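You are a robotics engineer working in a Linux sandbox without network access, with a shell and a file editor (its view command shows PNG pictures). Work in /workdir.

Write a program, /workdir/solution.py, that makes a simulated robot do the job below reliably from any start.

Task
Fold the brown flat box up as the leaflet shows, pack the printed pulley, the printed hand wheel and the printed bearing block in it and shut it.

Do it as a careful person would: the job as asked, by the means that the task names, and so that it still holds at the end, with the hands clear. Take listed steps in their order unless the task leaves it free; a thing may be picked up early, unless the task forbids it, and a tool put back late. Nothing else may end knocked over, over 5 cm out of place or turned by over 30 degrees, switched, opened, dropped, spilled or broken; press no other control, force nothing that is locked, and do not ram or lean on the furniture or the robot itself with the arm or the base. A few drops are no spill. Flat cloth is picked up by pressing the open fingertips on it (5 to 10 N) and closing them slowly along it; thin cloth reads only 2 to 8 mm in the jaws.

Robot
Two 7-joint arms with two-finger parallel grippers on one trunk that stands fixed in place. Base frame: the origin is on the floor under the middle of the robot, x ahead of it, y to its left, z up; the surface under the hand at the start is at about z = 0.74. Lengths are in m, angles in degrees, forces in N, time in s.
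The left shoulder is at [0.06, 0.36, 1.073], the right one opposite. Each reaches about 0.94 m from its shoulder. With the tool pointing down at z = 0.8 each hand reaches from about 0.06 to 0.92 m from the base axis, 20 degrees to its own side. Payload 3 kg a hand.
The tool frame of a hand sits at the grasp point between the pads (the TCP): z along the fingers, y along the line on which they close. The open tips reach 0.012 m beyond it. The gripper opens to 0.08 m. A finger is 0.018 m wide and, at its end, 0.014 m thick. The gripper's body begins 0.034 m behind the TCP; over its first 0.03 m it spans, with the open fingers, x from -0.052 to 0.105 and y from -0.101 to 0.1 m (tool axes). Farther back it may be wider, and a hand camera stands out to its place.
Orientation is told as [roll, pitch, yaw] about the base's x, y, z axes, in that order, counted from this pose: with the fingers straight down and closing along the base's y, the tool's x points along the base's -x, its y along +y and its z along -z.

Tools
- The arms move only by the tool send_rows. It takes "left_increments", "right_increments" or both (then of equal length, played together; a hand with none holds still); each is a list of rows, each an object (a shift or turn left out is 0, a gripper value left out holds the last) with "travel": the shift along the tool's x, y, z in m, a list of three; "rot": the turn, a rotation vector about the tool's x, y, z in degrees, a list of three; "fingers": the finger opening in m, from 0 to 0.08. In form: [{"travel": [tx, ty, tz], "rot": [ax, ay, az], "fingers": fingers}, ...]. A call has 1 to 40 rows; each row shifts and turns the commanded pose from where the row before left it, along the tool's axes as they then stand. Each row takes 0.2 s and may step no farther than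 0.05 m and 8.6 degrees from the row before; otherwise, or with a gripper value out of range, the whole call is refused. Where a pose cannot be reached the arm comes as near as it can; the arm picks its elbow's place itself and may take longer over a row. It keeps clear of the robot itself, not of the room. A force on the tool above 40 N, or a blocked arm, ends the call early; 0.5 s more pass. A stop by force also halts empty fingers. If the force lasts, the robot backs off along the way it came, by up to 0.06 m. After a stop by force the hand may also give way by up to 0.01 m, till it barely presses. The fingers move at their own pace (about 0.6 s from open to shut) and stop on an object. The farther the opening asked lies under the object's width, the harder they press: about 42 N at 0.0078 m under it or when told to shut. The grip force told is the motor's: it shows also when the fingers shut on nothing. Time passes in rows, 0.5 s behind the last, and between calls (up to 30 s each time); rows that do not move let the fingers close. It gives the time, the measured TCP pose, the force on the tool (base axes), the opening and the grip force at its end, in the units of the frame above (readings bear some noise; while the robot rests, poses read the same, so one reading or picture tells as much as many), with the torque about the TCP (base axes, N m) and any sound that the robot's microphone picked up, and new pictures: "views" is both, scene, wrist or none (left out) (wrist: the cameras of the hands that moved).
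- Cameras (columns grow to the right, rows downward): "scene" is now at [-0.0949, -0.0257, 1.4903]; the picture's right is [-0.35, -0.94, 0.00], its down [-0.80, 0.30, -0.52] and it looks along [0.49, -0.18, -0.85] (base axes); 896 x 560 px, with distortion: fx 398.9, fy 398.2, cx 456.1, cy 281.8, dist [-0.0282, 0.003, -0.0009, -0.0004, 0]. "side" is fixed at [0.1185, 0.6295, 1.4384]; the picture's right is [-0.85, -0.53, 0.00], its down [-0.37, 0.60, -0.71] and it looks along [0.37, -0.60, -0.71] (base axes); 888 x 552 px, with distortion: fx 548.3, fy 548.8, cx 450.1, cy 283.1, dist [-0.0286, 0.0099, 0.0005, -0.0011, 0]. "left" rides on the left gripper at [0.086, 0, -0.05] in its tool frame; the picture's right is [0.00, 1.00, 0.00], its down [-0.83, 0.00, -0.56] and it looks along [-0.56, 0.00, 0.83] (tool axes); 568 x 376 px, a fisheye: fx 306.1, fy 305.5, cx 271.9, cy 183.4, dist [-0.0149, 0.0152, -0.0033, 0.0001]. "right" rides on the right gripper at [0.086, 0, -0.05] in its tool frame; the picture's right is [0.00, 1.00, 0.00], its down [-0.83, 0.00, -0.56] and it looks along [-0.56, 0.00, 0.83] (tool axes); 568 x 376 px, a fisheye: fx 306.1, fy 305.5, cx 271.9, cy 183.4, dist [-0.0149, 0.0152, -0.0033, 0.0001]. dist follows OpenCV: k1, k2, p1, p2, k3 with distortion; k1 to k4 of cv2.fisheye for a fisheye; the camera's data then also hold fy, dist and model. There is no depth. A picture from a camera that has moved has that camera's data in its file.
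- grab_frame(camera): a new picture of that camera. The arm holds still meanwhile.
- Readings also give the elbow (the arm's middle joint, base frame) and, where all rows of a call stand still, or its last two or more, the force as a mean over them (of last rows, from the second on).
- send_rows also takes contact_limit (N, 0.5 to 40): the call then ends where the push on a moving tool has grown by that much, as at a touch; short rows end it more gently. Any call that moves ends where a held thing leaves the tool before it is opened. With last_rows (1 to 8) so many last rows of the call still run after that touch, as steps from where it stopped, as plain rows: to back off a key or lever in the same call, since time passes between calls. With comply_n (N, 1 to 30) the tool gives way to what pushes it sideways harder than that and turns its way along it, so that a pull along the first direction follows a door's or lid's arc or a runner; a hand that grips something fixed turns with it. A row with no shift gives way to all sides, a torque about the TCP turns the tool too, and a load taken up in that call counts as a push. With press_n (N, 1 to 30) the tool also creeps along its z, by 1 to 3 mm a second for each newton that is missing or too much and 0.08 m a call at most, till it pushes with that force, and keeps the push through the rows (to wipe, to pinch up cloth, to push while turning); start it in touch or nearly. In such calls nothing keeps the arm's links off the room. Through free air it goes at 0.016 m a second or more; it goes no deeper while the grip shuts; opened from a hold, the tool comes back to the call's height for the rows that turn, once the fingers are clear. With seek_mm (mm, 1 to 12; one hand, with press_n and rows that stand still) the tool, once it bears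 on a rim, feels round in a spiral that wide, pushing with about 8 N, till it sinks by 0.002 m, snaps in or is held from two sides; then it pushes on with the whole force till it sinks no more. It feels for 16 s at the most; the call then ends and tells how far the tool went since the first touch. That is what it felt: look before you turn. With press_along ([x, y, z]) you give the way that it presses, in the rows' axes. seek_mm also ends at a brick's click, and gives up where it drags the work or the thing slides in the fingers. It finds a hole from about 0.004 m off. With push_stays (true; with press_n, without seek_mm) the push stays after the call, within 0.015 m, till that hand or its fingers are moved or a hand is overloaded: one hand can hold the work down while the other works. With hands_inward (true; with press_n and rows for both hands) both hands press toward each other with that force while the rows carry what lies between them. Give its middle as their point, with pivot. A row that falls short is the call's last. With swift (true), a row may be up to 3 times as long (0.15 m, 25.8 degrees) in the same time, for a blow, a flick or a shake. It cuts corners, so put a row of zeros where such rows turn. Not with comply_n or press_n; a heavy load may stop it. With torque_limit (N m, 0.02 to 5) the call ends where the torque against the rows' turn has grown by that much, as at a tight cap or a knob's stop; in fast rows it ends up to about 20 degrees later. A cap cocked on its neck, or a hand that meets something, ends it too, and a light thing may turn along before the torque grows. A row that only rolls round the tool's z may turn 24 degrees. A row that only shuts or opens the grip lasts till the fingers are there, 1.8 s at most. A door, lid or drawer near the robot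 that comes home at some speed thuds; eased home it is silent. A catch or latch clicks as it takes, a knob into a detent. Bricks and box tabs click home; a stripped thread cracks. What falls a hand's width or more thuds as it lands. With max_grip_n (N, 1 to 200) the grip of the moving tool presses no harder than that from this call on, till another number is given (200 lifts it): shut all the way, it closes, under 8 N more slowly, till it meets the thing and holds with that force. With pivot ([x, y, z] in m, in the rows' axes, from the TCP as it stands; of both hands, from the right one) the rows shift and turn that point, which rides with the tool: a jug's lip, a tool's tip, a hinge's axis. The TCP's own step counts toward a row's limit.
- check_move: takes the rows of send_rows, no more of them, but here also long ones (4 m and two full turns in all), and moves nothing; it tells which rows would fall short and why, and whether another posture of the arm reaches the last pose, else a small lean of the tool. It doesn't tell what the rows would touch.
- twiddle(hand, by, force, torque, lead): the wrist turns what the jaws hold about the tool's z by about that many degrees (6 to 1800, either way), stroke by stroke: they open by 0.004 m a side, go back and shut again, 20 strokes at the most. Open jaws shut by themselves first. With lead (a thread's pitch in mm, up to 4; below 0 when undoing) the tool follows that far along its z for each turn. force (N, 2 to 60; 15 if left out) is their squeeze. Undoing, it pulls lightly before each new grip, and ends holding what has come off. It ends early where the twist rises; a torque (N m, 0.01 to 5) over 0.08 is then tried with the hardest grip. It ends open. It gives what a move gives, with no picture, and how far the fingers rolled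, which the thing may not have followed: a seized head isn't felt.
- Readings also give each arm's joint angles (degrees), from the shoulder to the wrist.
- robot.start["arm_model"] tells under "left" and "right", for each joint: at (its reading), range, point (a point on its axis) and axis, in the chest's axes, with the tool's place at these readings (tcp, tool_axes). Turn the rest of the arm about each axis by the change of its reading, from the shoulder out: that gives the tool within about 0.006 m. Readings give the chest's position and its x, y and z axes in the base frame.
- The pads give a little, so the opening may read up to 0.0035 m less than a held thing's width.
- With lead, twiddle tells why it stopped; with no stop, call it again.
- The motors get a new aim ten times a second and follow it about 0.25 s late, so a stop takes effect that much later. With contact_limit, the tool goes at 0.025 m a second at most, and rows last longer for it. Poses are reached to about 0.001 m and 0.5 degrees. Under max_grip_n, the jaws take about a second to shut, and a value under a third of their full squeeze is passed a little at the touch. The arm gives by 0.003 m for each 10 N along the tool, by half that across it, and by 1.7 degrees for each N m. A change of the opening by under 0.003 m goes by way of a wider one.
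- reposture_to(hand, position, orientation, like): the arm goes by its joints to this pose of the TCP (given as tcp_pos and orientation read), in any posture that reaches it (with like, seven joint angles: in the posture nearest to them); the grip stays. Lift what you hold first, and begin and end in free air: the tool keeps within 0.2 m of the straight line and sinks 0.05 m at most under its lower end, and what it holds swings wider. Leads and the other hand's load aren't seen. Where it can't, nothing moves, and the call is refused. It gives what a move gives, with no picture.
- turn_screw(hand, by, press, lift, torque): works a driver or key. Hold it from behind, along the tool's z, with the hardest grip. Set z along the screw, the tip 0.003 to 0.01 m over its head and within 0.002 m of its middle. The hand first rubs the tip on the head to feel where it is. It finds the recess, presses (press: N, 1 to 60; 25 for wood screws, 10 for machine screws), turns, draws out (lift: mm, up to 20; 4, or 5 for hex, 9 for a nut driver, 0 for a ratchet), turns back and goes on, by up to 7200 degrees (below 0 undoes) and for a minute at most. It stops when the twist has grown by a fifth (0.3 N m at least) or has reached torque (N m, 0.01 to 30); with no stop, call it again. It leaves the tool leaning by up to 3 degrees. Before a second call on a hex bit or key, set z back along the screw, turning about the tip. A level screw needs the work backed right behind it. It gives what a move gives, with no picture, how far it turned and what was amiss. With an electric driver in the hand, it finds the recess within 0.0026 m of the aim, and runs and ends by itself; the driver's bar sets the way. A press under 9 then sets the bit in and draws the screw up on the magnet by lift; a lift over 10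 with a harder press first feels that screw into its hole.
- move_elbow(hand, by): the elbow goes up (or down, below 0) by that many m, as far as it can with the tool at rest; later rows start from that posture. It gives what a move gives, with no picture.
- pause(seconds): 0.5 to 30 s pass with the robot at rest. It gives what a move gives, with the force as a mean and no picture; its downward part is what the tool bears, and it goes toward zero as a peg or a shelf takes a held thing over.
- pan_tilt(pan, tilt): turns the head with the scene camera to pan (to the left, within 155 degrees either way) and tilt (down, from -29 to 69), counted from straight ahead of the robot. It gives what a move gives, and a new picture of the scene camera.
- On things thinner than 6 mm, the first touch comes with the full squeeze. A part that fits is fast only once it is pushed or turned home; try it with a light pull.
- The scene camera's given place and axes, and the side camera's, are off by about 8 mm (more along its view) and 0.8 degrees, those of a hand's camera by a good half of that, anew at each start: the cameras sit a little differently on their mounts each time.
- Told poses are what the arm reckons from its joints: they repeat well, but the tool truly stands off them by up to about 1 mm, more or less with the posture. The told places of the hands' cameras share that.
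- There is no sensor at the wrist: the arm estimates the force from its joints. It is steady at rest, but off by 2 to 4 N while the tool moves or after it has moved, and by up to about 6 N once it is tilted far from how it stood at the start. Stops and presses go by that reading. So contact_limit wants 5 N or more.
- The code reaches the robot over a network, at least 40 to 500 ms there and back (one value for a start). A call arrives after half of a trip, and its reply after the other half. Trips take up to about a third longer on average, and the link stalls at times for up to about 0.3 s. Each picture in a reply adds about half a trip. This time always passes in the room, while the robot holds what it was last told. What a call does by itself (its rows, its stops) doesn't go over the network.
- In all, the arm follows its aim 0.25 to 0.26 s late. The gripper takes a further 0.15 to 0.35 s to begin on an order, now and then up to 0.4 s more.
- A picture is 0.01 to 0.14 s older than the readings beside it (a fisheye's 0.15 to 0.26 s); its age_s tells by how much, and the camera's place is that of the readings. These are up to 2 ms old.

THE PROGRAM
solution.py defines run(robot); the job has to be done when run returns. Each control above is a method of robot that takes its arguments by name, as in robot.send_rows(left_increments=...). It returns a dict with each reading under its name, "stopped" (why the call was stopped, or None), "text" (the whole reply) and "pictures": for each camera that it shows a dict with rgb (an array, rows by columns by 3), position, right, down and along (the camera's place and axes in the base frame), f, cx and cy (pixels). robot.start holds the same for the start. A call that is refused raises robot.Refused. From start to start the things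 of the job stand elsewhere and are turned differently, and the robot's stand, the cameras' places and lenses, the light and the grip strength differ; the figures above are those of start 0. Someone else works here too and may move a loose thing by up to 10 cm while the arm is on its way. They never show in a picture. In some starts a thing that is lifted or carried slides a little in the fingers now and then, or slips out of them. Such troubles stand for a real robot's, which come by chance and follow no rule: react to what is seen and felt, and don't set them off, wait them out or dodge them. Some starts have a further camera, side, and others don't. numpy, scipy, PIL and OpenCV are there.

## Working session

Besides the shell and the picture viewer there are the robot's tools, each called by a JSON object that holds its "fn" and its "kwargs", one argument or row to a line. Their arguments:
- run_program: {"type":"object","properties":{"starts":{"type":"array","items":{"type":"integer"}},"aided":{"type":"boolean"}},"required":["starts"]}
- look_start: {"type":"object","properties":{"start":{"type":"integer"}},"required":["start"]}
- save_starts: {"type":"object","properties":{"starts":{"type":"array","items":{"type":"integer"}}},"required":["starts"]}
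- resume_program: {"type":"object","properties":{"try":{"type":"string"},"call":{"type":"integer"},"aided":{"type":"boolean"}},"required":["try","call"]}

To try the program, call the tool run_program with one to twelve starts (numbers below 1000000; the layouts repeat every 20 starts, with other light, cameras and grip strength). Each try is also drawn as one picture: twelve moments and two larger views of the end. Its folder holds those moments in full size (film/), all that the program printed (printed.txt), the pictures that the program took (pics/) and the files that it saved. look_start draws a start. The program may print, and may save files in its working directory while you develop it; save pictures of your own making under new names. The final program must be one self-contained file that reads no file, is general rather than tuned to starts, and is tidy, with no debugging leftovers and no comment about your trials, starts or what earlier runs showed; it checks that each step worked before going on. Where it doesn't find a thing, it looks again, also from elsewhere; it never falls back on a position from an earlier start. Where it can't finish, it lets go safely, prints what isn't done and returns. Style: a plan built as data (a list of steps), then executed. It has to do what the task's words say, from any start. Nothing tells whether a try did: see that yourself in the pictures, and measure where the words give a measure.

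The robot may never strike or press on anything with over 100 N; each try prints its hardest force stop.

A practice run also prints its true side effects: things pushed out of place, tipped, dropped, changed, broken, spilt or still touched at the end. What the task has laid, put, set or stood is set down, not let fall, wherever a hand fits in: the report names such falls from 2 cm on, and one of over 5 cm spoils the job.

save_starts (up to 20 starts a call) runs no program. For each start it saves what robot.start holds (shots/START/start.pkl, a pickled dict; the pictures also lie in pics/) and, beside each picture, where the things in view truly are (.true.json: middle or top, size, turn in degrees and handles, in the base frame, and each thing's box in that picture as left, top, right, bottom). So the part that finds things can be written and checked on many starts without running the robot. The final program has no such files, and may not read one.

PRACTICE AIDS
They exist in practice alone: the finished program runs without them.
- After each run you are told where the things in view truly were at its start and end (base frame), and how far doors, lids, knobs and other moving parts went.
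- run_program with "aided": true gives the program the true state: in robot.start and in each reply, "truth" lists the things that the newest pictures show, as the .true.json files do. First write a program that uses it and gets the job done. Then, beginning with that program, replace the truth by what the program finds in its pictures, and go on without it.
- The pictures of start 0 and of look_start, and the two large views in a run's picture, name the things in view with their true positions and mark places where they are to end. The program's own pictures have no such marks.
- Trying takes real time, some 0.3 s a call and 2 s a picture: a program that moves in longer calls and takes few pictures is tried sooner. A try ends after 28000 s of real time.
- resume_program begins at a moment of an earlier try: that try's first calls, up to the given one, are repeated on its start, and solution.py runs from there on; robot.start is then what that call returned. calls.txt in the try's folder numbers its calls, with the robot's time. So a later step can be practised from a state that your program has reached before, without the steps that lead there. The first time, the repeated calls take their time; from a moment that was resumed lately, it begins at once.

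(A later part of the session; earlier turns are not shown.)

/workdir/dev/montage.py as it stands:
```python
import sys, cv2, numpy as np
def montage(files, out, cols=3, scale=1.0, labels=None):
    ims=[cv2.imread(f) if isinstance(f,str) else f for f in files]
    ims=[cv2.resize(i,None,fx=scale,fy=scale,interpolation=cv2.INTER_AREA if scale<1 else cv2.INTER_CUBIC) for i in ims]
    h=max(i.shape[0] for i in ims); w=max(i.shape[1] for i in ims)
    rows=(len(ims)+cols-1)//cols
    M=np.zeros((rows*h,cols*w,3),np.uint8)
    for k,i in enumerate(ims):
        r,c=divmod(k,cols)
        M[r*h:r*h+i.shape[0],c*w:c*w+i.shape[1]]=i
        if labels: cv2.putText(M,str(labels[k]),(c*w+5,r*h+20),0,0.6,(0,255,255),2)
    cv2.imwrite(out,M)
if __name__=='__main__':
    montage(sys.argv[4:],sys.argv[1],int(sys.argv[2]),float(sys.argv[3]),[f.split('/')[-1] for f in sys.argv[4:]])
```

View /workdir/dev/m0.png

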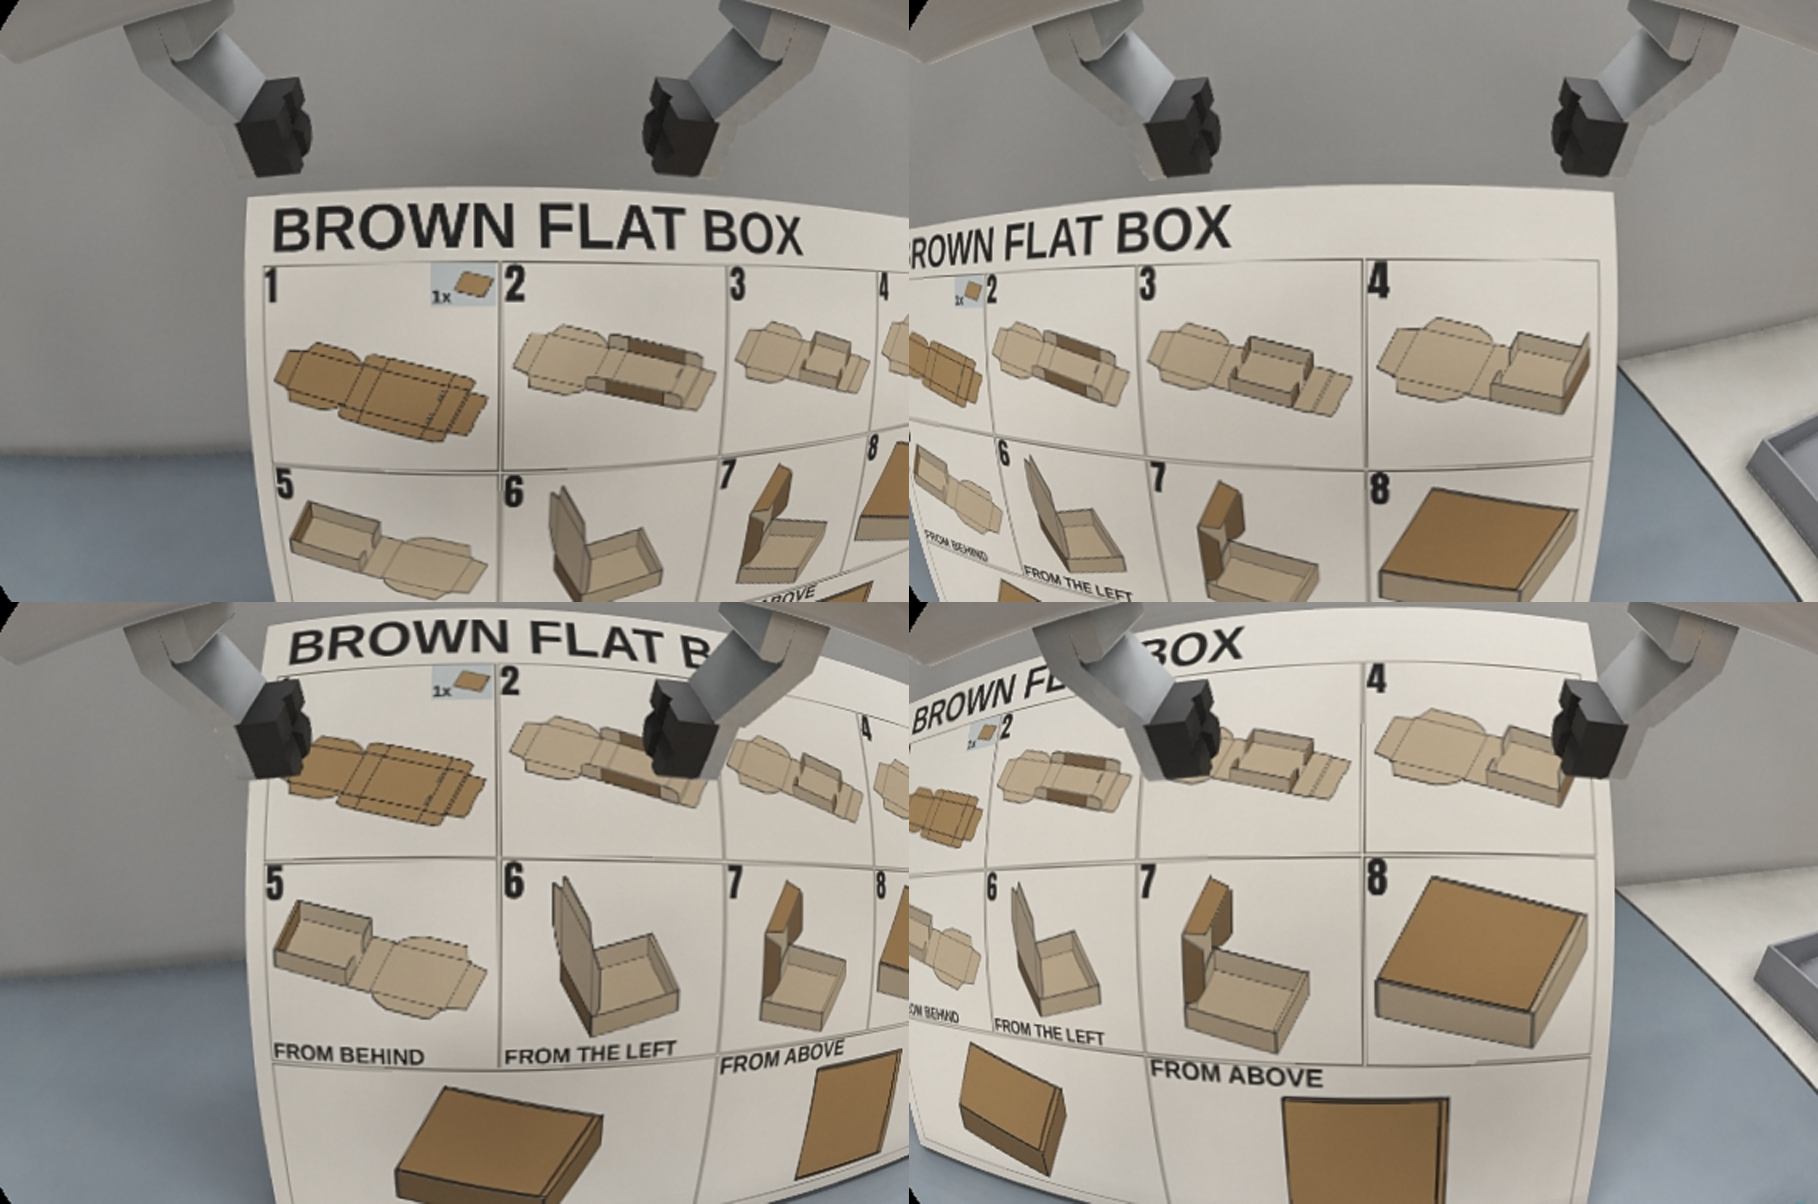

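View /workdir/dev/m1.png

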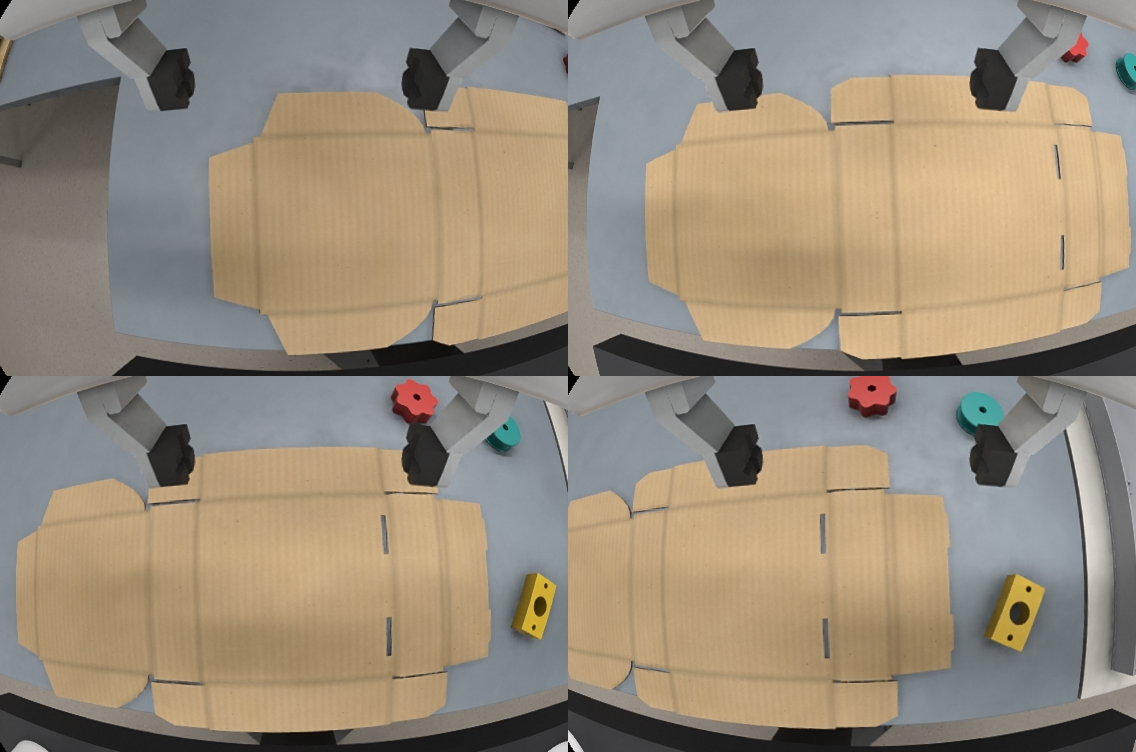

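```bash
cd /workdir; python3 -c "import mujoco" 2>&1; python3 -c "import matplotlib; print(matplotlib.__version__)" 2>&1; which gcc g++; cat > dev/cam.py <<'E'
import numpy as np, cv2
def project(pic,P):
    P=np.asarray(P,float); d=P-np.asarray(pic['position'])
    x=d@np.asarray(pic['right']); y=d@np.asarray(pic['down']); z=d@np.asarray(pic['along'])
    k=pic['dist']
    if pic['model']=='fisheye':
        r=np.hypot(x,y)+1e-12; t=np.arctan2(r,z); t2=t*t
        s=t*(1+t2*(k[0]+t2*(k[1]+t2*(k[2]+t2*k[3]))))/r
        u,v=x*s,y*s
    else:
        z=np.maximum(z,1e-6); a,b=x/z,y/z; r2=a*a+b*b; g=1+r2*(k[0]+r2*(k[1]+r2*k[4]))
        u=a*g+2*k[2]*a*b+k[3]*(r2+2*a*a); v=b*g+k[2]*(r2+2*b*b)+2*k[3]*a*b
    return np.stack([pic['f']*u+pic['cx'],pic['fy']*v+pic['cy']],-1)
def ortho(pic,c,yaw,xr,yr,res,z=0.743):
    # picture: right = -y_b, up = +x_b
    xs=np.arange(xr[1],xr[0],-res); ys=np.arange(yr[1],yr[0],-res)
    X,Y=np.meshgrid(xs,ys,indexing='ij'); a=np.radians(yaw)
    P=np.stack([c[0]+X*np.cos(a)-Y*np.sin(a),c[1]+X*np.sin(a)+Y*np.cos(a),np.full_like(X,z)],-1)
    uv=project(pic,P).astype(np.float32)
    return cv2.remap(pic['rgb'],uv[...,0],uv[...,1],cv2.INTER_CUBIC)
E
python3 -c "
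import sys; sys.path.insert(0,'dev')
from cam import *; import pickle
L=[pickle.load(open(f'runs/002_start0/blank{k}.pkl','rb')) for k in range(4)]
res=0.0004
O=[ortho(p,[0.3522,0.003],2.2,(-0.16,0.16),(-0.22,0.38),res) for p in L]
ys=np.arange(0.38,-0.22,-res)
M=O[0].copy()
M[:,ys<0.2]=O[1][:,ys<0.2]; M[:,ys<0.05]=O[2][:,ys<0.05]; M[:,ys<-0.06]=O[3][:,ys<-0.06]
M=M[...,::-1].copy()
for y in np.arange(-0.2,0.38,0.05):
    u=int(round((0.38-y)/res)); cv2.line(M,(u,0),(u,12),(0,0,255),1); cv2.putText(M,'%.2f'%y,(u-15,25),0,0.4,(0,0,255),1)
for x in np.arange(-0.15,0.16,0.05):
    v=int(round((0.16-x)/res)); cv2.line(M,(0,v),(12,v),(0,0,255),1); cv2.putText(M,'%.2f'%x,(15,v+4),0,0.4,(0,0,255),1)
cv2.imwrite('dev/m0.png',M); print(M.shape)
"
```

```text
Traceback (most recent call last):
  File "<string>", line 1, in <module>
    import matplotlib; print(matplotlib.__version__)
    ^^^^^^^^^^^^^^^^^
ModuleNotFoundError: No module named 'matplotlib'
(800, 1500, 3)which: no gcc in (/usr/local/sbin:/usr/local/bin:/usr/sbin:/usr/bin:/sbin:/bin)
which: no g++ in (/usr/local/sbin:/usr/local/bin:/usr/sbin:/usr/bin:/sbin:/bin)
```

View /workdir/dev/m0.png

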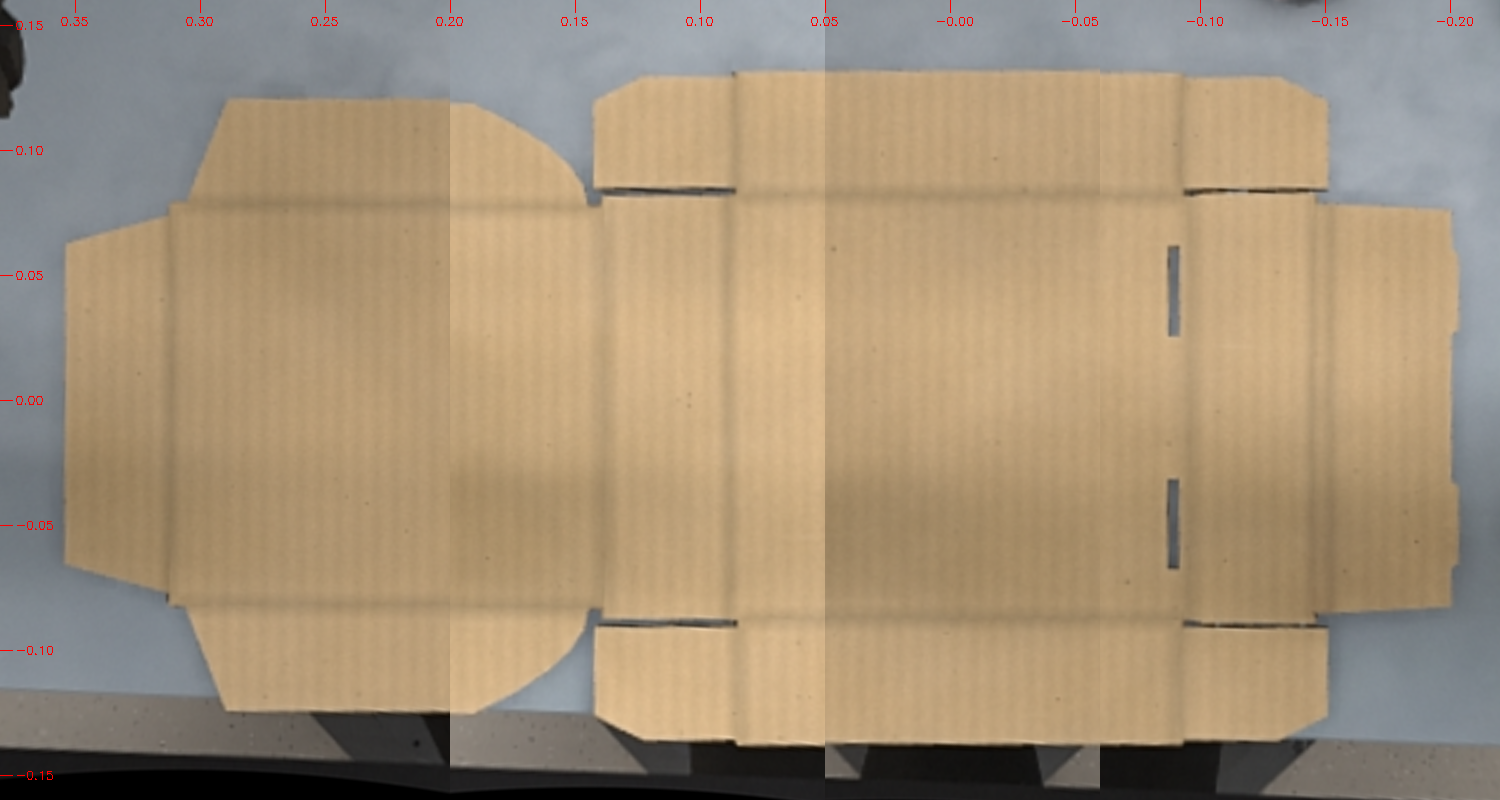

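```bash
cd /workdir
cat > dev/lib1.py <<'E'
import numpy as np, cv2, pickle
from scipy.spatial.transform import Rotation as Rot, Slerp
R0=np.diag([-1.,1,-1])
def rpy(r,p,y): return Rot.from_euler('xyz',[r,p,y],degrees=True).as_matrix()@R0
def to_rpy(R): return Rot.from_matrix(R@R0).as_euler('xyz',degrees=True)
def rot(ax,d): return Rot.from_euler(ax,d,degrees=True).as_matrix()
LOG=open('log.txt','a')
def log(*a): print(*a,file=LOG,flush=True)
def f4(v): return '['+' '.join('%.1f'%(x*1000) for x in v)+']'
def f1(v): return '['+' '.join('%.1f'%x for x in v)+']'
SHORT={'right side':'Rs','left side':'Ls','right back ear':'Rbe','left back ear':'Lbe','right front ear':'Rfe','left front ear':'Lfe','front wall':'fw','wall top':'top','inner wall':'in','back wall':'bw','lid':'lid','lid flap':'flap','right lid wing':'Rw','left lid wing':'Lw'}
class Bot:
    """poses are given in the box frame (origin on the table under the floor's middle)"""
    def __init__(s,robot,c=None,yaw=None):
        s.r=robot; s.last=robot.start; s.cmd={}; s.n=0; s.ang={}
        for h in('left','right'): s.cmd[h]=s.pose(h)
        if c is not None: s.frame(c,yaw)
    def frame(s,c,yaw): s.c=np.array([c[0],c[1],0.74]); s.yaw=yaw; s.B=rot('z',yaw)
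    def pose(s,h): return np.array(s.last[h+'_tcp_pos']),rpy(*s.last[h+'_orientation'])
    def tip(s,h):
        p,R=s.pose(h); return s.B.T@(p+R[:,2]*0.012-s.c)
    def F(s,h): return s.B.T@np.array(s.last[h+'_ft_force'])
    def world(s,tip,R):
        R=s.B@R; return s.c+s.B@np.array(tip,float)-R[:,2]*0.012,R
    def rows(s,h,tip,R,f=None,step=0.04,turn=8,n=None):
        p,R=s.world(tip,R); p0,Ra=s.cmd[h]
        rv=Rot.from_matrix(Ra.T@R).as_rotvec()
        n=n or max(1,int(np.ceil(max(np.linalg.norm(p-p0)/step,np.degrees(np.linalg.norm(rv))/turn))))
        out=[]
        for k in range(n):
            Rk=Ra@Rot.from_rotvec(rv*k/n).as_matrix()
            row={'travel':(Rk.T@(p-p0)/n).tolist(),'rot':np.degrees(rv/n).tolist()}
            if f is not None: row['fingers']=f
            out.append(row)
        s.cmd[h]=(p,R); return out
    def send(s,rows,tag='',**kw):
        n=max(len(r) for r in rows.values())
        rows={h:r+[{}]*(n-len(r)) for h,r in rows.items()}
        for i in range(0,n,40):
            s.last=s.r.send_rows(**{h+'_increments':r[i:i+40] for h,r in rows.items()},**kw)
            if s.last['stopped']:
                log('  STOP',s.last['stopped'])
                for h in rows: s.cmd[h]=s.pose(h)
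                break
        s.report(rows,tag); return s.last
    def report(s,hands,tag=''):
        known=('clock','left_','right_','chest','head','left joints','right joints')
        extra=[l for l in s.last['text'].split('\n') if not l.startswith(known)]
        for h in hands:
            p,R=s.pose(h); e=s.B.T@(p-s.cmd[h][0]); er=np.degrees(Rot.from_matrix(s.B.T@R@s.cmd[h][1].T@s.B).as_rotvec())
            log('t%.0f'%s.last['clock'],tag,h[0].upper(),'tip',f4(s.tip(h)),'err',f4(e),f1(er),'F',f1(s.F(h)),'w %.1f g %.0f'%(s.last[h+'_gripper_width']*1000,s.last[h+'_grasp_force']),*extra)
    def go(s,h,tip,R,f=None,step=0.04,turn=8,tag='',n=None,**kw):
        return s.send({h:s.rows(h,tip,R,f,step,turn,n)},tag,**kw)
    def path(s,h,pts,step=0.04,turn=8,tag='',**kw):
        rows=[]
        for p in pts: rows+=s.rows(h,*p,step=step,turn=turn)
        return s.send({h:rows},tag,**kw)
    def grip(s,h,f,tag='',**kw): return s.send({h:[{'fingers':f}]},tag,**kw)
    def look(s,*cams,tag=''):
        for cam in cams:
            r=s.r.grab_frame(camera=cam); pic=r['pictures'][cam]
            cv2.imwrite('v%02d_%s_%s.png'%(s.n,cam,tag),pic['rgb'][...,::-1]); pickle.dump(pic,open('v%02d_%s_%s.pkl'%(s.n,cam,tag),'wb')); s.n+=1
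            A={}
            for t in r.get('truth',[]):
                n=t['name']
                if n=='brown flat box': s.box=t; A['box']='%s %s t%s'%(f4(s.B.T@(np.array(t['centre'])-s.c)),t['yaw'],t['tilt'])
                elif n.startswith('brown flat box ') and 'now' in t: A[SHORT[n[15:]]]=t['now']; s.ang[SHORT[n[15:]]]=t['now']
            log('   look',cam,tag,' '.join('%s=%s'%kv for kv in A.items() if kv[1]!=0))
E
cat > dev/e1.py <<'E'
def run(robot):
    b=Bot(robot,[0.3522,0.003],2.2)
    RL=rpy(0,0,-90); RR=rpy(0,0,90)
    b.go('left',[0.0,0.15,0.15],RL,0.08)
    b.go('right',[0.1,-0.15,0.15],RR,0.08)
    b.look('scene','side',tag='pre')
    b.go('left',[0.0,0.125,0.015],RL)
    b.go('left',[0.0,0.125,-0.005],RL,contact_limit=8,step=0.002,tag='touch card')
    b.send({'left':[{}]*6},press_n=15,push_stays=True,tag='press')
    R=rot('y',4)@RR
    b.go('right',[0.108,-0.04,0.02],R)
    b.go('right',[0.108,-0.04,-0.005],R,contact_limit=6,step=0.002,tag='touch table')
    z=b.tip('right')[2]
    b.go('right',[0.108,-0.04,z+0.001],R)
    b.look('right','side',tag='down')
    b.grip('right',0.0,max_grip_n=4)
    b.report(['left'])
    b.look('right',tag='closed')
    for dz in (0.005,0.01,0.02):
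        b.go('right',[0.108,-0.04,z+dz],R,step=0.002)
        b.look('right','side',tag='lift')
E
cat dev/lib1.py dev/e1.py > solution.py; python3 -c "import mujoco; print(mujoco.__version__)"
```

```text
3.10.0
```

{"fn": "run_program", "kwargs": {
  "starts": [0],
  "aided": true
}}

```text
start 0: the program ran to its end; ended at 32 s after 23 calls; force stops 0; side effects: flat box back is still touched; picture: runs/003_start0/film.png
truly, at the start (base frame, m): brown flat box middle [0.352, 0.003, 0.741], turned 2.0 degrees; printed pulley middle [0.533, -0.24, 0.75], turned 66.0 degrees; brown flat box inside top [0.352, 0.004, 0.743], turned 2.0 degrees; printed hand wheel middle [0.552, -0.126, 0.75], turned -145.0 degrees; printed bearing block middle [0.328, -0.26, 0.75], turned 156.0 degrees; box leaflet middle [0.743, 0.057, 0.873], turned -101.0 degrees; brown flat box right side middle [0.464, 0.007, 0.741], turned to 0.0 degrees (shut 90.0, open 0.0); brown flat box right back ear middle [0.46, 0.123, 0.741], turned to 0.0 degrees (shut 90.0, open 0.0); cloth tray middle [0.5, -0.51, 0.76], turned -90.0 degrees; brown flat box right front ear middle [0.468, -0.111, 0.741], turned to -0.0 degrees (shut 90.0, open 0.0); brown flat box inner wall middle [0.358, -0.172, 0.741], turned to 0.0 degrees (shut 90.0, open 0.0); brown flat box right lid wing middle [0.446, 0.239, 0.741], turned to 0.0 degrees (shut 90.0, open 0.0); brown flat box back wall middle [0.348, 0.12, 0.741], turned to -0.0 degrees (shut 90.0, open 0.0); brown flat box wall top middle [0.357, -0.143, 0.741], turned to -0.0 degrees (shut 90.0, open 0.0); brown flat box front wall middle [0.356, -0.114, 0.741], turned to -0.0 degrees (shut 90.0, open 0.0); brown flat box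 lid middle [0.344, 0.232, 0.741], turned to 0.0 degrees (shut 90.0, open 0.0)
truly, at the end (base frame, m): brown flat box middle [0.352, 0.003, 0.741], turned 2.0 degrees; printed pulley middle [0.533, -0.24, 0.75], turned 66.0 degrees; brown flat box inside top [0.352, 0.004, 0.743], turned 2.0 degrees; printed hand wheel middle [0.552, -0.126, 0.75], turned -145.0 degrees; printed bearing block middle [0.328, -0.26, 0.75], turned 156.0 degrees; brown flat box back wall middle [0.348, 0.12, 0.741], turned to -0.0 degrees (shut 90.0, open 0.0); brown flat box right side middle [0.464, 0.006, 0.741], turned to 0.0 degrees (shut 90.0, open 0.0); brown flat box right front ear middle [0.468, -0.111, 0.742], turned to 0.0 degrees (shut 90.0, open 0.0); brown flat box lid middle [0.345, 0.232, 0.742], turned to 0.1 degrees (shut 90.0, open 0.0); brown flat box left back ear middle [0.236, 0.116, 0.742], turned to 0.0 degrees (shut 90.0, open 0.0); brown flat box right back ear middle [0.46, 0.123, 0.742], turned to 0.1 degrees (shut 90.0, open 0.0); brown flat box front wall middle [0.356, -0.115, 0.742], turned to -0.0 degrees (shut 90.0, open 0.0); brown flat box left lid wing middle [0.243, 0.232, 0.742], turned to 0.0 degrees (shut 90.0, open 0.0); brown flat box right lid wing middle [0.446, 0.238, 0.742], turned to 0.0 degrees (shut 90.0, open 0.0); brown flat box wall top middle [0.357, -0.144, 0.742], turned to -0.0 degrees (shut 90.0, open 0.0); brown flat box left side middle [0.24, -0.001, 0.742], turned to 0.0 degrees (shut 90.0, open 0.0)
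truly, parts that move: brown flat box right side turns from 90 (shut) to 0 (open) degrees: 0 at the start, 0 to 0 on the way, 0 at the end; brown flat box right back ear turns from 90 (shut) to 0 (open) degrees: 0 at the start, 0 to 0.1 on the way, 0.1 at the end; brown flat box right front ear turns from 90 (shut) to 0 (open) degrees: -0 at the start, -0 to -0 on the way, 0 at the end; brown flat box inner wall turns from 90 (shut) to 0 (open) degrees: 0 at the start, 0 to 0 on the way, -0 at the end; brown flat box right lid wing turns from 90 (shut) to 0 (open) degrees: 0 at the start, 0 to 0 on the way, 0 at the end; brown flat box back wall turns from 90 (shut) to 0 (open) degrees: -0 at the start, -0 to -0 on the way, -0 at the end; brown flat box wall top turns from 90 (shut) to 0 (open) degrees: -0 at the start, -0 to -0 on the way, -0 at the end; brown flat box front wall turns from 90 (shut) to 0 (open) degrees: -0 at the start, -0 to -0 on the way, -0 at the end
```

```bash
cd /workdir; cat > dev/show.sh <<'E'
#!/bin/bash
# show.sh [run] : log + montage of v*.png of the newest (or given) run
R=${1:-$(ls -d runs/* | sort | tail -1)}
cut -c1-230 $R/log.txt; tail -5 $R/printed.txt | cut -c1-300
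E
chmod +x dev/show.sh; dev/show.sh; ls runs/003_start0/v*png; python3 dev/montage.py dev/m0.png 2 0.8 runs/003_start0/v0[0356]*.png
```

```text
t3  L tip [-0.1 150.4 150.0] err [-0.1 0.4 0.0] [-0.0 -0.1 -0.2] F [0.5 0.5 -0.2] w 80.0 g 0
t6  R tip [99.7 -150.1 150.0] err [-0.3 -0.0 0.0] [-0.2 0.1 0.2] F [1.3 -0.7 0.3] w 80.0 g 0
   look scene pre box=[-0.2 0.0 1.0] 2.0 t0
   look side pre box=[-0.2 0.0 1.0] 2.0 t0
t8  L tip [0.6 125.0 14.8] err [0.6 -0.0 -0.2] [0.2 0.1 0.1] F [-0.6 0.6 1.3] w 80.0 g 0
  STOP stopped in row 9 (left hand): the force on the tool changed by as much as was asked; the commanded pose now lies on the row's line, as far along as the tool got
t11 touch card L tip [-0.1 125.0 3.3] err [0.0 0.0 0.0] [0.0 -0.0 0.0] F [-1.0 0.8 2.5] w 80.0 g 0 stopped in row 9 (left hand): the force on the tool changed by as much as was asked; the commanded pose now lies on the row's line,
t13 press L tip [-0.0 124.9 3.0] err [0.1 -0.1 -0.3] [0.0 -0.1 -0.0] F [-3.1 3.0 14.0] w 80.0 g 0
t15  R tip [106.3 -40.5 19.6] err [-1.6 -0.4 -0.4] [-0.1 0.2 -0.1] F [1.7 -1.0 -0.4] w 80.0 g 0
  STOP stopped in row 11 (right hand): the force on the tool changed by as much as was asked; the commanded pose now lies on the row's line, as far along as the tool got
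t18 touch table R tip [106.7 -40.6 4.1] err [0.0 0.0 0.0] [0.0 0.0 -0.0] F [1.8 1.0 0.0] w 80.0 g 0 stopped in row 11 (right hand): the force on the tool changed by as much as was asked; the commanded pose now lies on the row's li
t18  R tip [107.9 -40.0 5.2] err [-0.1 -0.0 0.1] [-0.1 0.2 -0.1] F [2.5 0.7 -0.7] w 80.0 g 0
   look right down box=[-0.2 0.0 1.0] 2.0 t0 lid=0.1
   look side down box=[-0.2 0.0 1.0] 2.0 t0 lid=0.1
t25  R tip [108.5 -39.9 5.1] err [0.4 0.1 -0.0] [-0.1 -0.2 0.2] F [1.7 0.1 -0.5] w 3.5 g 0
t25  L tip [0.1 124.7 3.0] err [0.2 -0.3 -0.3] [0.0 -0.1 -0.1] F [-4.4 4.3 17.0] w 80.0 g 0
   look right closed box=[-0.2 0.0 1.0] 2.0 t0 lid=0.1 Rbe=0.1
t27  R tip [108.0 -40.1 8.6] err [0.0 -0.1 -0.5] [-0.1 -0.2 0.2] F [1.7 -0.2 -0.5] w 0.0 g 28
   look right lift box=[-0.2 0.0 1.0] 2.0 t0 lid=0.1 Rbe=0.1
   look side lift box=[-0.2 0.0 1.0] 2.0 t0 lid=0.1 Rbe=0.1
t29  R tip [107.8 -40.0 13.9] err [-0.2 -0.0 -0.2] [-0.1 -0.2 0.2] F [1.4 -0.2 -0.6] w 0.0 g 28
   look right lift box=[-0.2 0.0 1.0] 2.0 t0 lid=0.1 Rbe=0.1
   look side lift box=[-0.2 0.0 1.0] 2.0 t0 lid=0.1 Rbe=0.1
t31  R tip [107.9 -40.0 24.3] err [-0.1 -0.0 0.2] [-0.1 -0.2 0.2] F [1.1 0.7 -0.4] w 0.0 g 28
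   look right lift box=[-0.2 0.0 1.0] 2.0 t0 lid=0.1 Rbe=0.1
   look side lift box=[-0.2 0.0 1.0] 2.0 t0 lid=0.1 Rbe=0.1
runs/003_start0/v00_scene_pre.png
runs/003_start0/v01_side_pre.png
runs/003_start0/v02_right_down.png
runs/003_start0/v03_side_down.png
runs/003_start0/v04_right_closed.png
runs/003_start0/v05_right_lift.png
runs/003_start0/v06_side_lift.png
runs/003_start0/v07_right_lift.png
runs/003_start0/v08_side_lift.png
runs/003_start0/v09_right_lift.png
runs/003_start0/v10_side_lift.png
```

View /workdir/dev/m0.png

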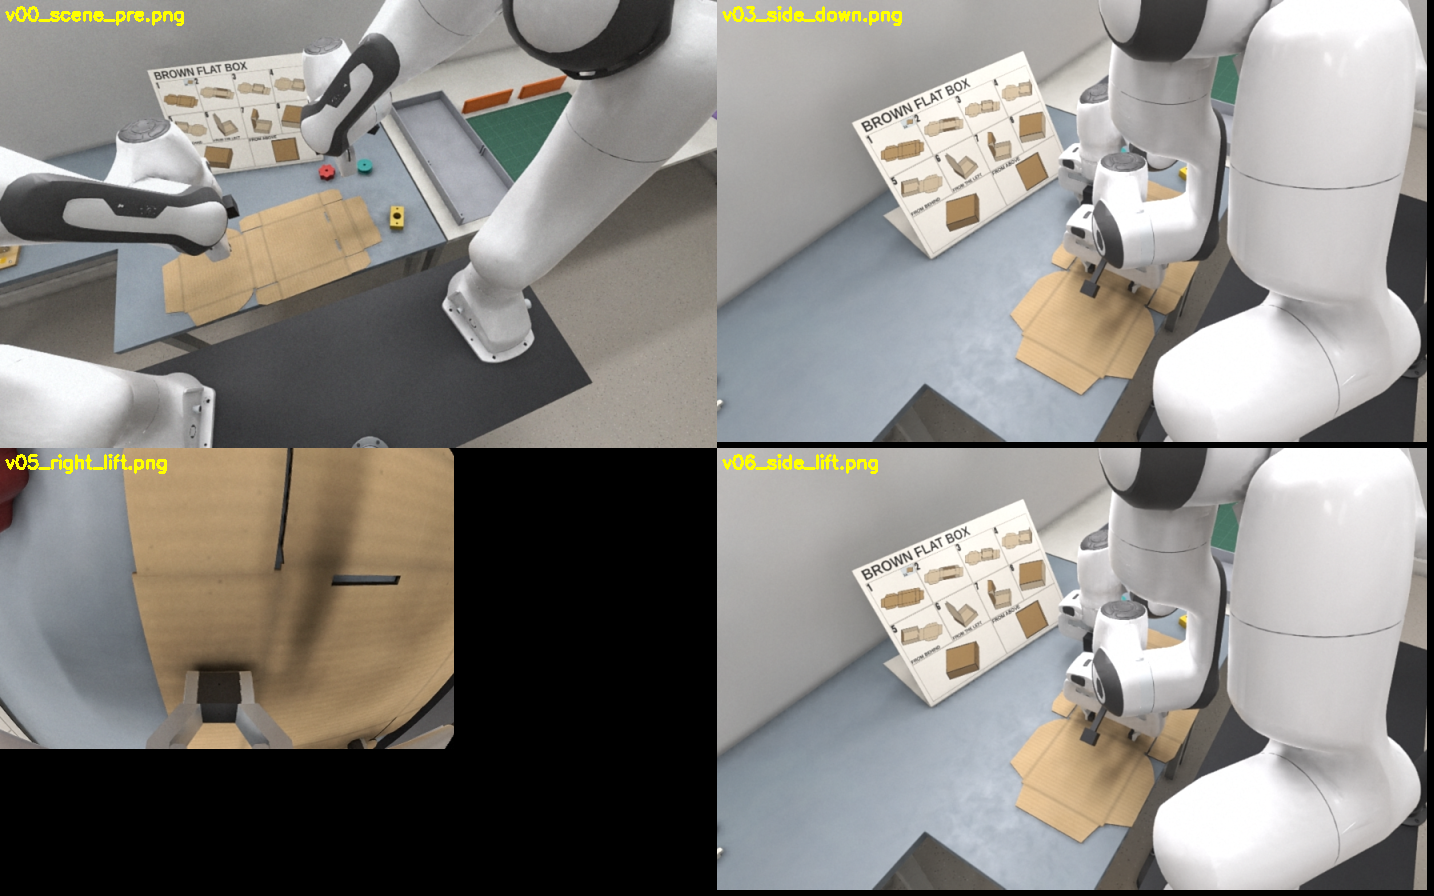

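```bash
cd /workdir; sed -i "s/log('  STOP',s.last\['stopped'\])/pass/; s/%(s.last\[h+'_gripper_width'\]\*1000,s.last\[h+'_grasp_force'\]),\*extra)/%(s.last[h+'_gripper_width']*1000,s.last[h+'_grasp_force']),*[e.replace('the force on the tool changed by as much as was asked; the commanded pose now lies on the row\\\\'s line, as far along as the tool got','contact') for e in extra])/" dev/lib1.py; grep -n "extra" dev/lib1.py | cut -c1-100
cat > dev/e1.py <<'E'
def run(robot):
    b=Bot(robot,[0.3522,0.003],2.2)
    RL=rpy(0,0,-90); RR=rpy(0,0,90)
    b.go('left',[0.0,0.15,0.15],RL,0.08)
    b.go('right',[0.1,-0.15,0.15],RR,0.08)
    b.go('left',[0.0,0.125,0.015],RL)
    b.go('left',[0.0,0.125,-0.005],RL,contact_limit=8,step=0.002,tag='touch card')
    b.send({'left':[{}]*6},press_n=15,push_stays=True,tag='press')
    R=rot('y',3)@RR
    x=0.102
    b.go('right',[x,-0.04,0.02],R)
    b.go('right',[x,-0.04,-0.005],R,contact_limit=6,step=0.002,tag='touch table')
    z=b.tip('right')[2]
    b.go('right',[x,-0.04,z-0.0003],R)
    b.look('right',tag='down')
    b.grip('right',0.0,max_grip_n=4)
    b.report(['left'])
    b.look('right',tag='closed')
    for dz in (0.005,0.01,0.02):
        b.go('right',[x,-0.04,z+dz],R,step=0.002)
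        b.look('right','side',tag='lift')
E
cat dev/lib1.py dev/e1.py > solution.py
```

```text
48:        extra=[l for l in s.last['text'].split('\n') if not l.startswith(known)]
51:            log('t%.0f'%s.last['clock'],tag,h[0].upper(),'tip',f4(s.tip(h)),'err',f4(e),f1(er),'F
```

{"fn": "run_program", "kwargs": {
  "starts": [0],
  "aided": true
}}

```text
start 0: the program ran to its end; ended at 34 s after 20 calls; force stops 0; side effects: flat box back is still touched; picture: runs/004_start0/film.png
truly, at the start (base frame, m): brown flat box middle [0.352, 0.003, 0.741], turned 2.0 degrees; printed pulley middle [0.533, -0.24, 0.75], turned 66.0 degrees; brown flat box inside top [0.352, 0.004, 0.743], turned 2.0 degrees; printed hand wheel middle [0.552, -0.126, 0.75], turned -145.0 degrees; printed bearing block middle [0.328, -0.26, 0.75], turned 156.0 degrees; box leaflet middle [0.743, 0.057, 0.873], turned -101.0 degrees; brown flat box right side middle [0.464, 0.007, 0.741], turned to 0.0 degrees (shut 90.0, open 0.0); brown flat box right back ear middle [0.46, 0.123, 0.741], turned to 0.0 degrees (shut 90.0, open 0.0); cloth tray middle [0.5, -0.51, 0.76], turned -90.0 degrees; brown flat box right front ear middle [0.468, -0.111, 0.741], turned to -0.0 degrees (shut 90.0, open 0.0); brown flat box inner wall middle [0.358, -0.172, 0.741], turned to 0.0 degrees (shut 90.0, open 0.0); brown flat box right lid wing middle [0.446, 0.239, 0.741], turned to 0.0 degrees (shut 90.0, open 0.0); brown flat box back wall middle [0.348, 0.12, 0.741], turned to -0.0 degrees (shut 90.0, open 0.0); brown flat box wall top middle [0.357, -0.143, 0.741], turned to -0.0 degrees (shut 90.0, open 0.0); brown flat box front wall middle [0.356, -0.114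, 0.741], turned to -0.0 degrees (shut 90.0, open 0.0); brown flat box lid middle [0.344, 0.232, 0.741], turned to 0.0 degrees (shut 90.0, open 0.0)
truly, at the end (base frame, m): brown flat box middle [0.346, 0.001, 0.741], turned 0.0 degrees; printed pulley middle [0.533, -0.24, 0.75], turned 66.0 degrees; brown flat box inside top [0.346, 0.003, 0.743], turned 0.0 degrees; printed hand wheel middle [0.552, -0.126, 0.75], turned -145.0 degrees; printed bearing block middle [0.328, -0.26, 0.75], turned 156.0 degrees; brown flat box back wall middle [0.347, 0.119, 0.741], turned to -0.0 degrees (shut 90.0, open 0.0); brown flat box right side middle [0.458, 0.001, 0.741], turned to 0.0 degrees (shut 90.0, open 0.0); brown flat box right front ear middle [0.457, -0.117, 0.742], turned to 0.0 degrees (shut 90.0, open 0.0); brown flat box lid middle [0.347, 0.231, 0.742], turned to 0.2 degrees (shut 90.0, open 0.0); brown flat box right back ear middle [0.459, 0.117, 0.742], turned to 0.1 degrees (shut 90.0, open 0.0); brown flat box left back ear middle [0.235, 0.119, 0.742], turned to 0.2 degrees (shut 90.0, open 0.0); brown flat box front wall middle [0.345, -0.116, 0.742], turned to -0.0 degrees (shut 90.0, open 0.0); brown flat box right lid wing middle [0.449, 0.233, 0.742], turned to 0.0 degrees (shut 90.0, open 0.0); brown flat box left lid wing middle [0.245, 0.235, 0.742], turned to 0.0 degrees (shut 90.0, open 0.0); brown flat box wall top middle [0.345, -0.145, 0.742], turned to -0.0 degrees (shut 90.0, open 0.0); brown flat box left side middle [0.234, 0.002, 0.742], turned to 0.1 degrees (shut 90.0, open 0.0)
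truly, parts that move: brown flat box right side turns from 90 (shut) to 0 (open) degrees: 0 at the start, 0 to 0.4 on the way, 0 at the end; brown flat box right back ear turns from 90 (shut) to 0 (open) degrees: 0 at the start, 0 to 0.1 on the way, 0.1 at the end; brown flat box right front ear turns from 90 (shut) to 0 (open) degrees: -0 at the start, -0 to -0 on the way, 0 at the end; brown flat box inner wall turns from 90 (shut) to 0 (open) degrees: 0 at the start, 0 to 0 on the way, -0 at the end; brown flat box right lid wing turns from 90 (shut) to 0 (open) degrees: 0 at the start, 0 to 0 on the way, 0 at the end; brown flat box back wall turns from 90 (shut) to 0 (open) degrees: -0 at the start, -0 to -0 on the way, -0 at the end; brown flat box wall top turns from 90 (shut) to 0 (open) degrees: -0 at the start, -0 to -0 on the way, -0 at the end; brown flat box front wall turns from 90 (shut) to 0 (open) degrees: -0 at the start, -0 to -0 on the way, -0 at the end
```

```bash
cd /workdir; dev/show.sh
```

```text
t3  L tip [-0.0 150.2 150.4] err [-0.1 0.2 0.4] [0.1 -0.4 -0.1] F [1.1 0.1 0.2] w 80.0 g 0
t6  R tip [99.6 -150.5 149.3] err [-0.4 -0.4 -0.7] [-0.2 0.1 0.2] F [1.1 -0.7 0.2] w 80.0 g 0
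t8  L tip [0.3 125.5 15.1] err [0.3 0.5 0.1] [-0.0 0.1 -0.0] F [-1.6 1.5 1.5] w 80.0 g 0
t10 touch card L tip [0.3 124.6 3.2] err [0.0 0.0 0.0] [-0.0 0.0 0.0] F [-1.1 0.2 2.2] w 80.0 g 0 stopped in row 10 (left hand): contact
t12 press L tip [0.3 124.6 3.0] err [0.0 0.0 -0.2] [-0.0 0.0 -0.1] F [-3.6 3.0 16.6] w 80.0 g 0
t14  R tip [100.9 -40.0 19.2] err [-1.1 -0.0 -0.8] [0.0 0.1 0.0] F [0.1 1.4 -0.3] w 80.0 g 0
t17 touch table R tip [101.1 -40.2 3.2] err [0.0 0.0 0.0] [-0.0 0.0 0.0] F [1.0 2.6 0.8] w 80.0 g 0 stopped in row 11 (right hand): contact
t18  R tip [102.0 -40.9 3.2] err [0.1 -0.9 0.3] [-0.1 0.2 -0.1] F [1.2 2.2 0.4] w 80.0 g 0
   look right down box=[-0.2 0.0 1.0] 2.0 t0 lid=0.1
t24  R tip [103.9 -40.8 3.3] err [1.9 -0.7 0.4] [-0.2 -0.3 0.0] F [6.2 0.3 0.4] w 51.0 g 2
t24  L tip [-0.4 123.6 3.1] err [-0.6 -1.0 -0.1] [-0.1 0.0 -0.9] F [-6.4 0.9 15.7] w 80.0 g 0
   look right closed box=[-6.2 -0.8 1.0] 0.0 t0 Rs=0.4 lid=0.2 Rbe=0.1 Lbe=0.2 Ls=0.1
t27  R tip [102.1 -41.2 7.8] err [0.2 -1.2 -0.4] [-0.1 0.2 -0.0] F [0.7 0.8 -0.1] w 34.5 g 0
   look right lift box=[-6.3 -1.8 1.0] 0.0 t0 lid=0.2 Rbe=0.1 Lbe=0.2 Ls=0.1
   look side lift box=[-6.3 -1.8 1.0] 0.0 t0 lid=0.2 Rbe=0.1 Lbe=0.2 Ls=0.1
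t30  R tip [102.1 -41.0 13.4] err [0.1 -1.0 0.2] [-0.1 0.0 0.0] F [-0.1 1.3 -0.6] w 12.5 g 0
   look right lift box=[-6.3 -1.8 1.0] 0.0 t0 lid=0.2 Rbe=0.1 Lbe=0.2 Ls=0.1
   look side lift box=[-6.3 -1.8 1.0] 0.0 t0 lid=0.2 Rbe=0.1 Lbe=0.2 Ls=0.1
t33  R tip [101.9 -40.5 23.4] err [-0.1 -0.5 0.2] [-0.1 -0.1 0.0] F [0.1 0.8 -0.3] w 0.0 g 12
   look right lift box=[-6.3 -1.8 1.0] 0.0 t0 lid=0.2 Rbe=0.1 Lbe=0.2 Ls=0.1
   look side lift box=[-6.3 -1.8 1.0] 0.0 t0 lid=0.2 Rbe=0.1 Lbe=0.2 Ls=0.1
```

```bash
cd /workdir; python3 - <<'E'
s=open('dev/lib1.py').read()
a=s.index("            A={}\n"); 
s=s[:a]+'''            log('   look',cam,tag,s.truth(r))
    def truth(s,r):
        A={}
        for t in r.get('truth',[]):
            n=t['name']
            if n=='brown flat box': s.box=t; s.boxp=s.B.T@(np.array(t['centre'])-s.c); A['box']='%s y%s t%s'%(f4(s.boxp),t['yaw'],t['tilt'])
            elif n.startswith('brown flat box ') and 'now' in t:
                s.ang[SHORT[n[15:]]]=t['now']
                if abs(t['now'])>0.25: A[SHORT[n[15:]]]=t['now']
        return ' '.join('%s=%s'%kv for kv in sorted(A.items()))
'''
s=s.replace("for e in extra])","for e in extra],'|',s.truth(s.last))")
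open('dev/lib1.py','w').write(s)
E
cat > dev/e1.py <<'E'
def run(robot):
    b=Bot(robot,[0.3522,0.003],2.2)
    RL=rpy(0,0,0)
    b.go('left',[-0.065,0.0,0.15],RL,0.08)
    b.go('left',[-0.065,0.0,0.012],RL)
    b.go('left',[-0.065,0.0,-0.005],RL,contact_limit=8,step=0.002,tag='touch card')
    b.send({'left':[{}]*6},press_n=25,push_stays=True,tag='press')
    b.look('side')
    def trial(name,R,off,f):
        # off: x of the pushing face ahead of the tip centre
        e=0.138+b.boxp[0]
        b.go('right',[e-off+0.006,0,0.06],R,f)
        b.go('right',[e-off+0.006,0,0.012],R)
        b.go('right',[e-off+0.006,0,-0.005],R,contact_limit=5,step=0.002,tag=name+' table')
        z=b.tip('right')[2]
        b.go('right',[e-off+0.006,0,z],R)
        b.go('right',[e-off-0.003,0,z],R,step=0.001,tag='push')
        for dx,dz in((0.003,0.002),(0.0035,0.005),(0.0045,0.01),(0.0075,0.02)):
            b.go('right',[e-off-dx,0,z+dz],R,step=0.001,tag='lift')
        b.look('right',tag=name)
        b.go('right',[e-off+0.02,0,z+0.02],R,tag='off')
        b.go('right',[e-off+0.02,0,0.08],R)
        b.look('right',tag=name)
        return b.ang.get('Rs',0)
    b.go('right',[0.12,-0.1,0.15],rpy(0,0,90),0.08)
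    if trial('pad',rot('y',3)@rpy(0,0,90),0.04,0.08)>2: return
    if trial('outer',rpy(0,0,90),-0.014,0.0)>2: return
    b.go('right',[0.16,0,0.08],rpy(0,0,178),0.0)
    if trial('xface',rpy(0,0,180),-0.009,0.0)>2: return
E
cat dev/lib1.py dev/e1.py > solution.py
```

```text
(no output)
```

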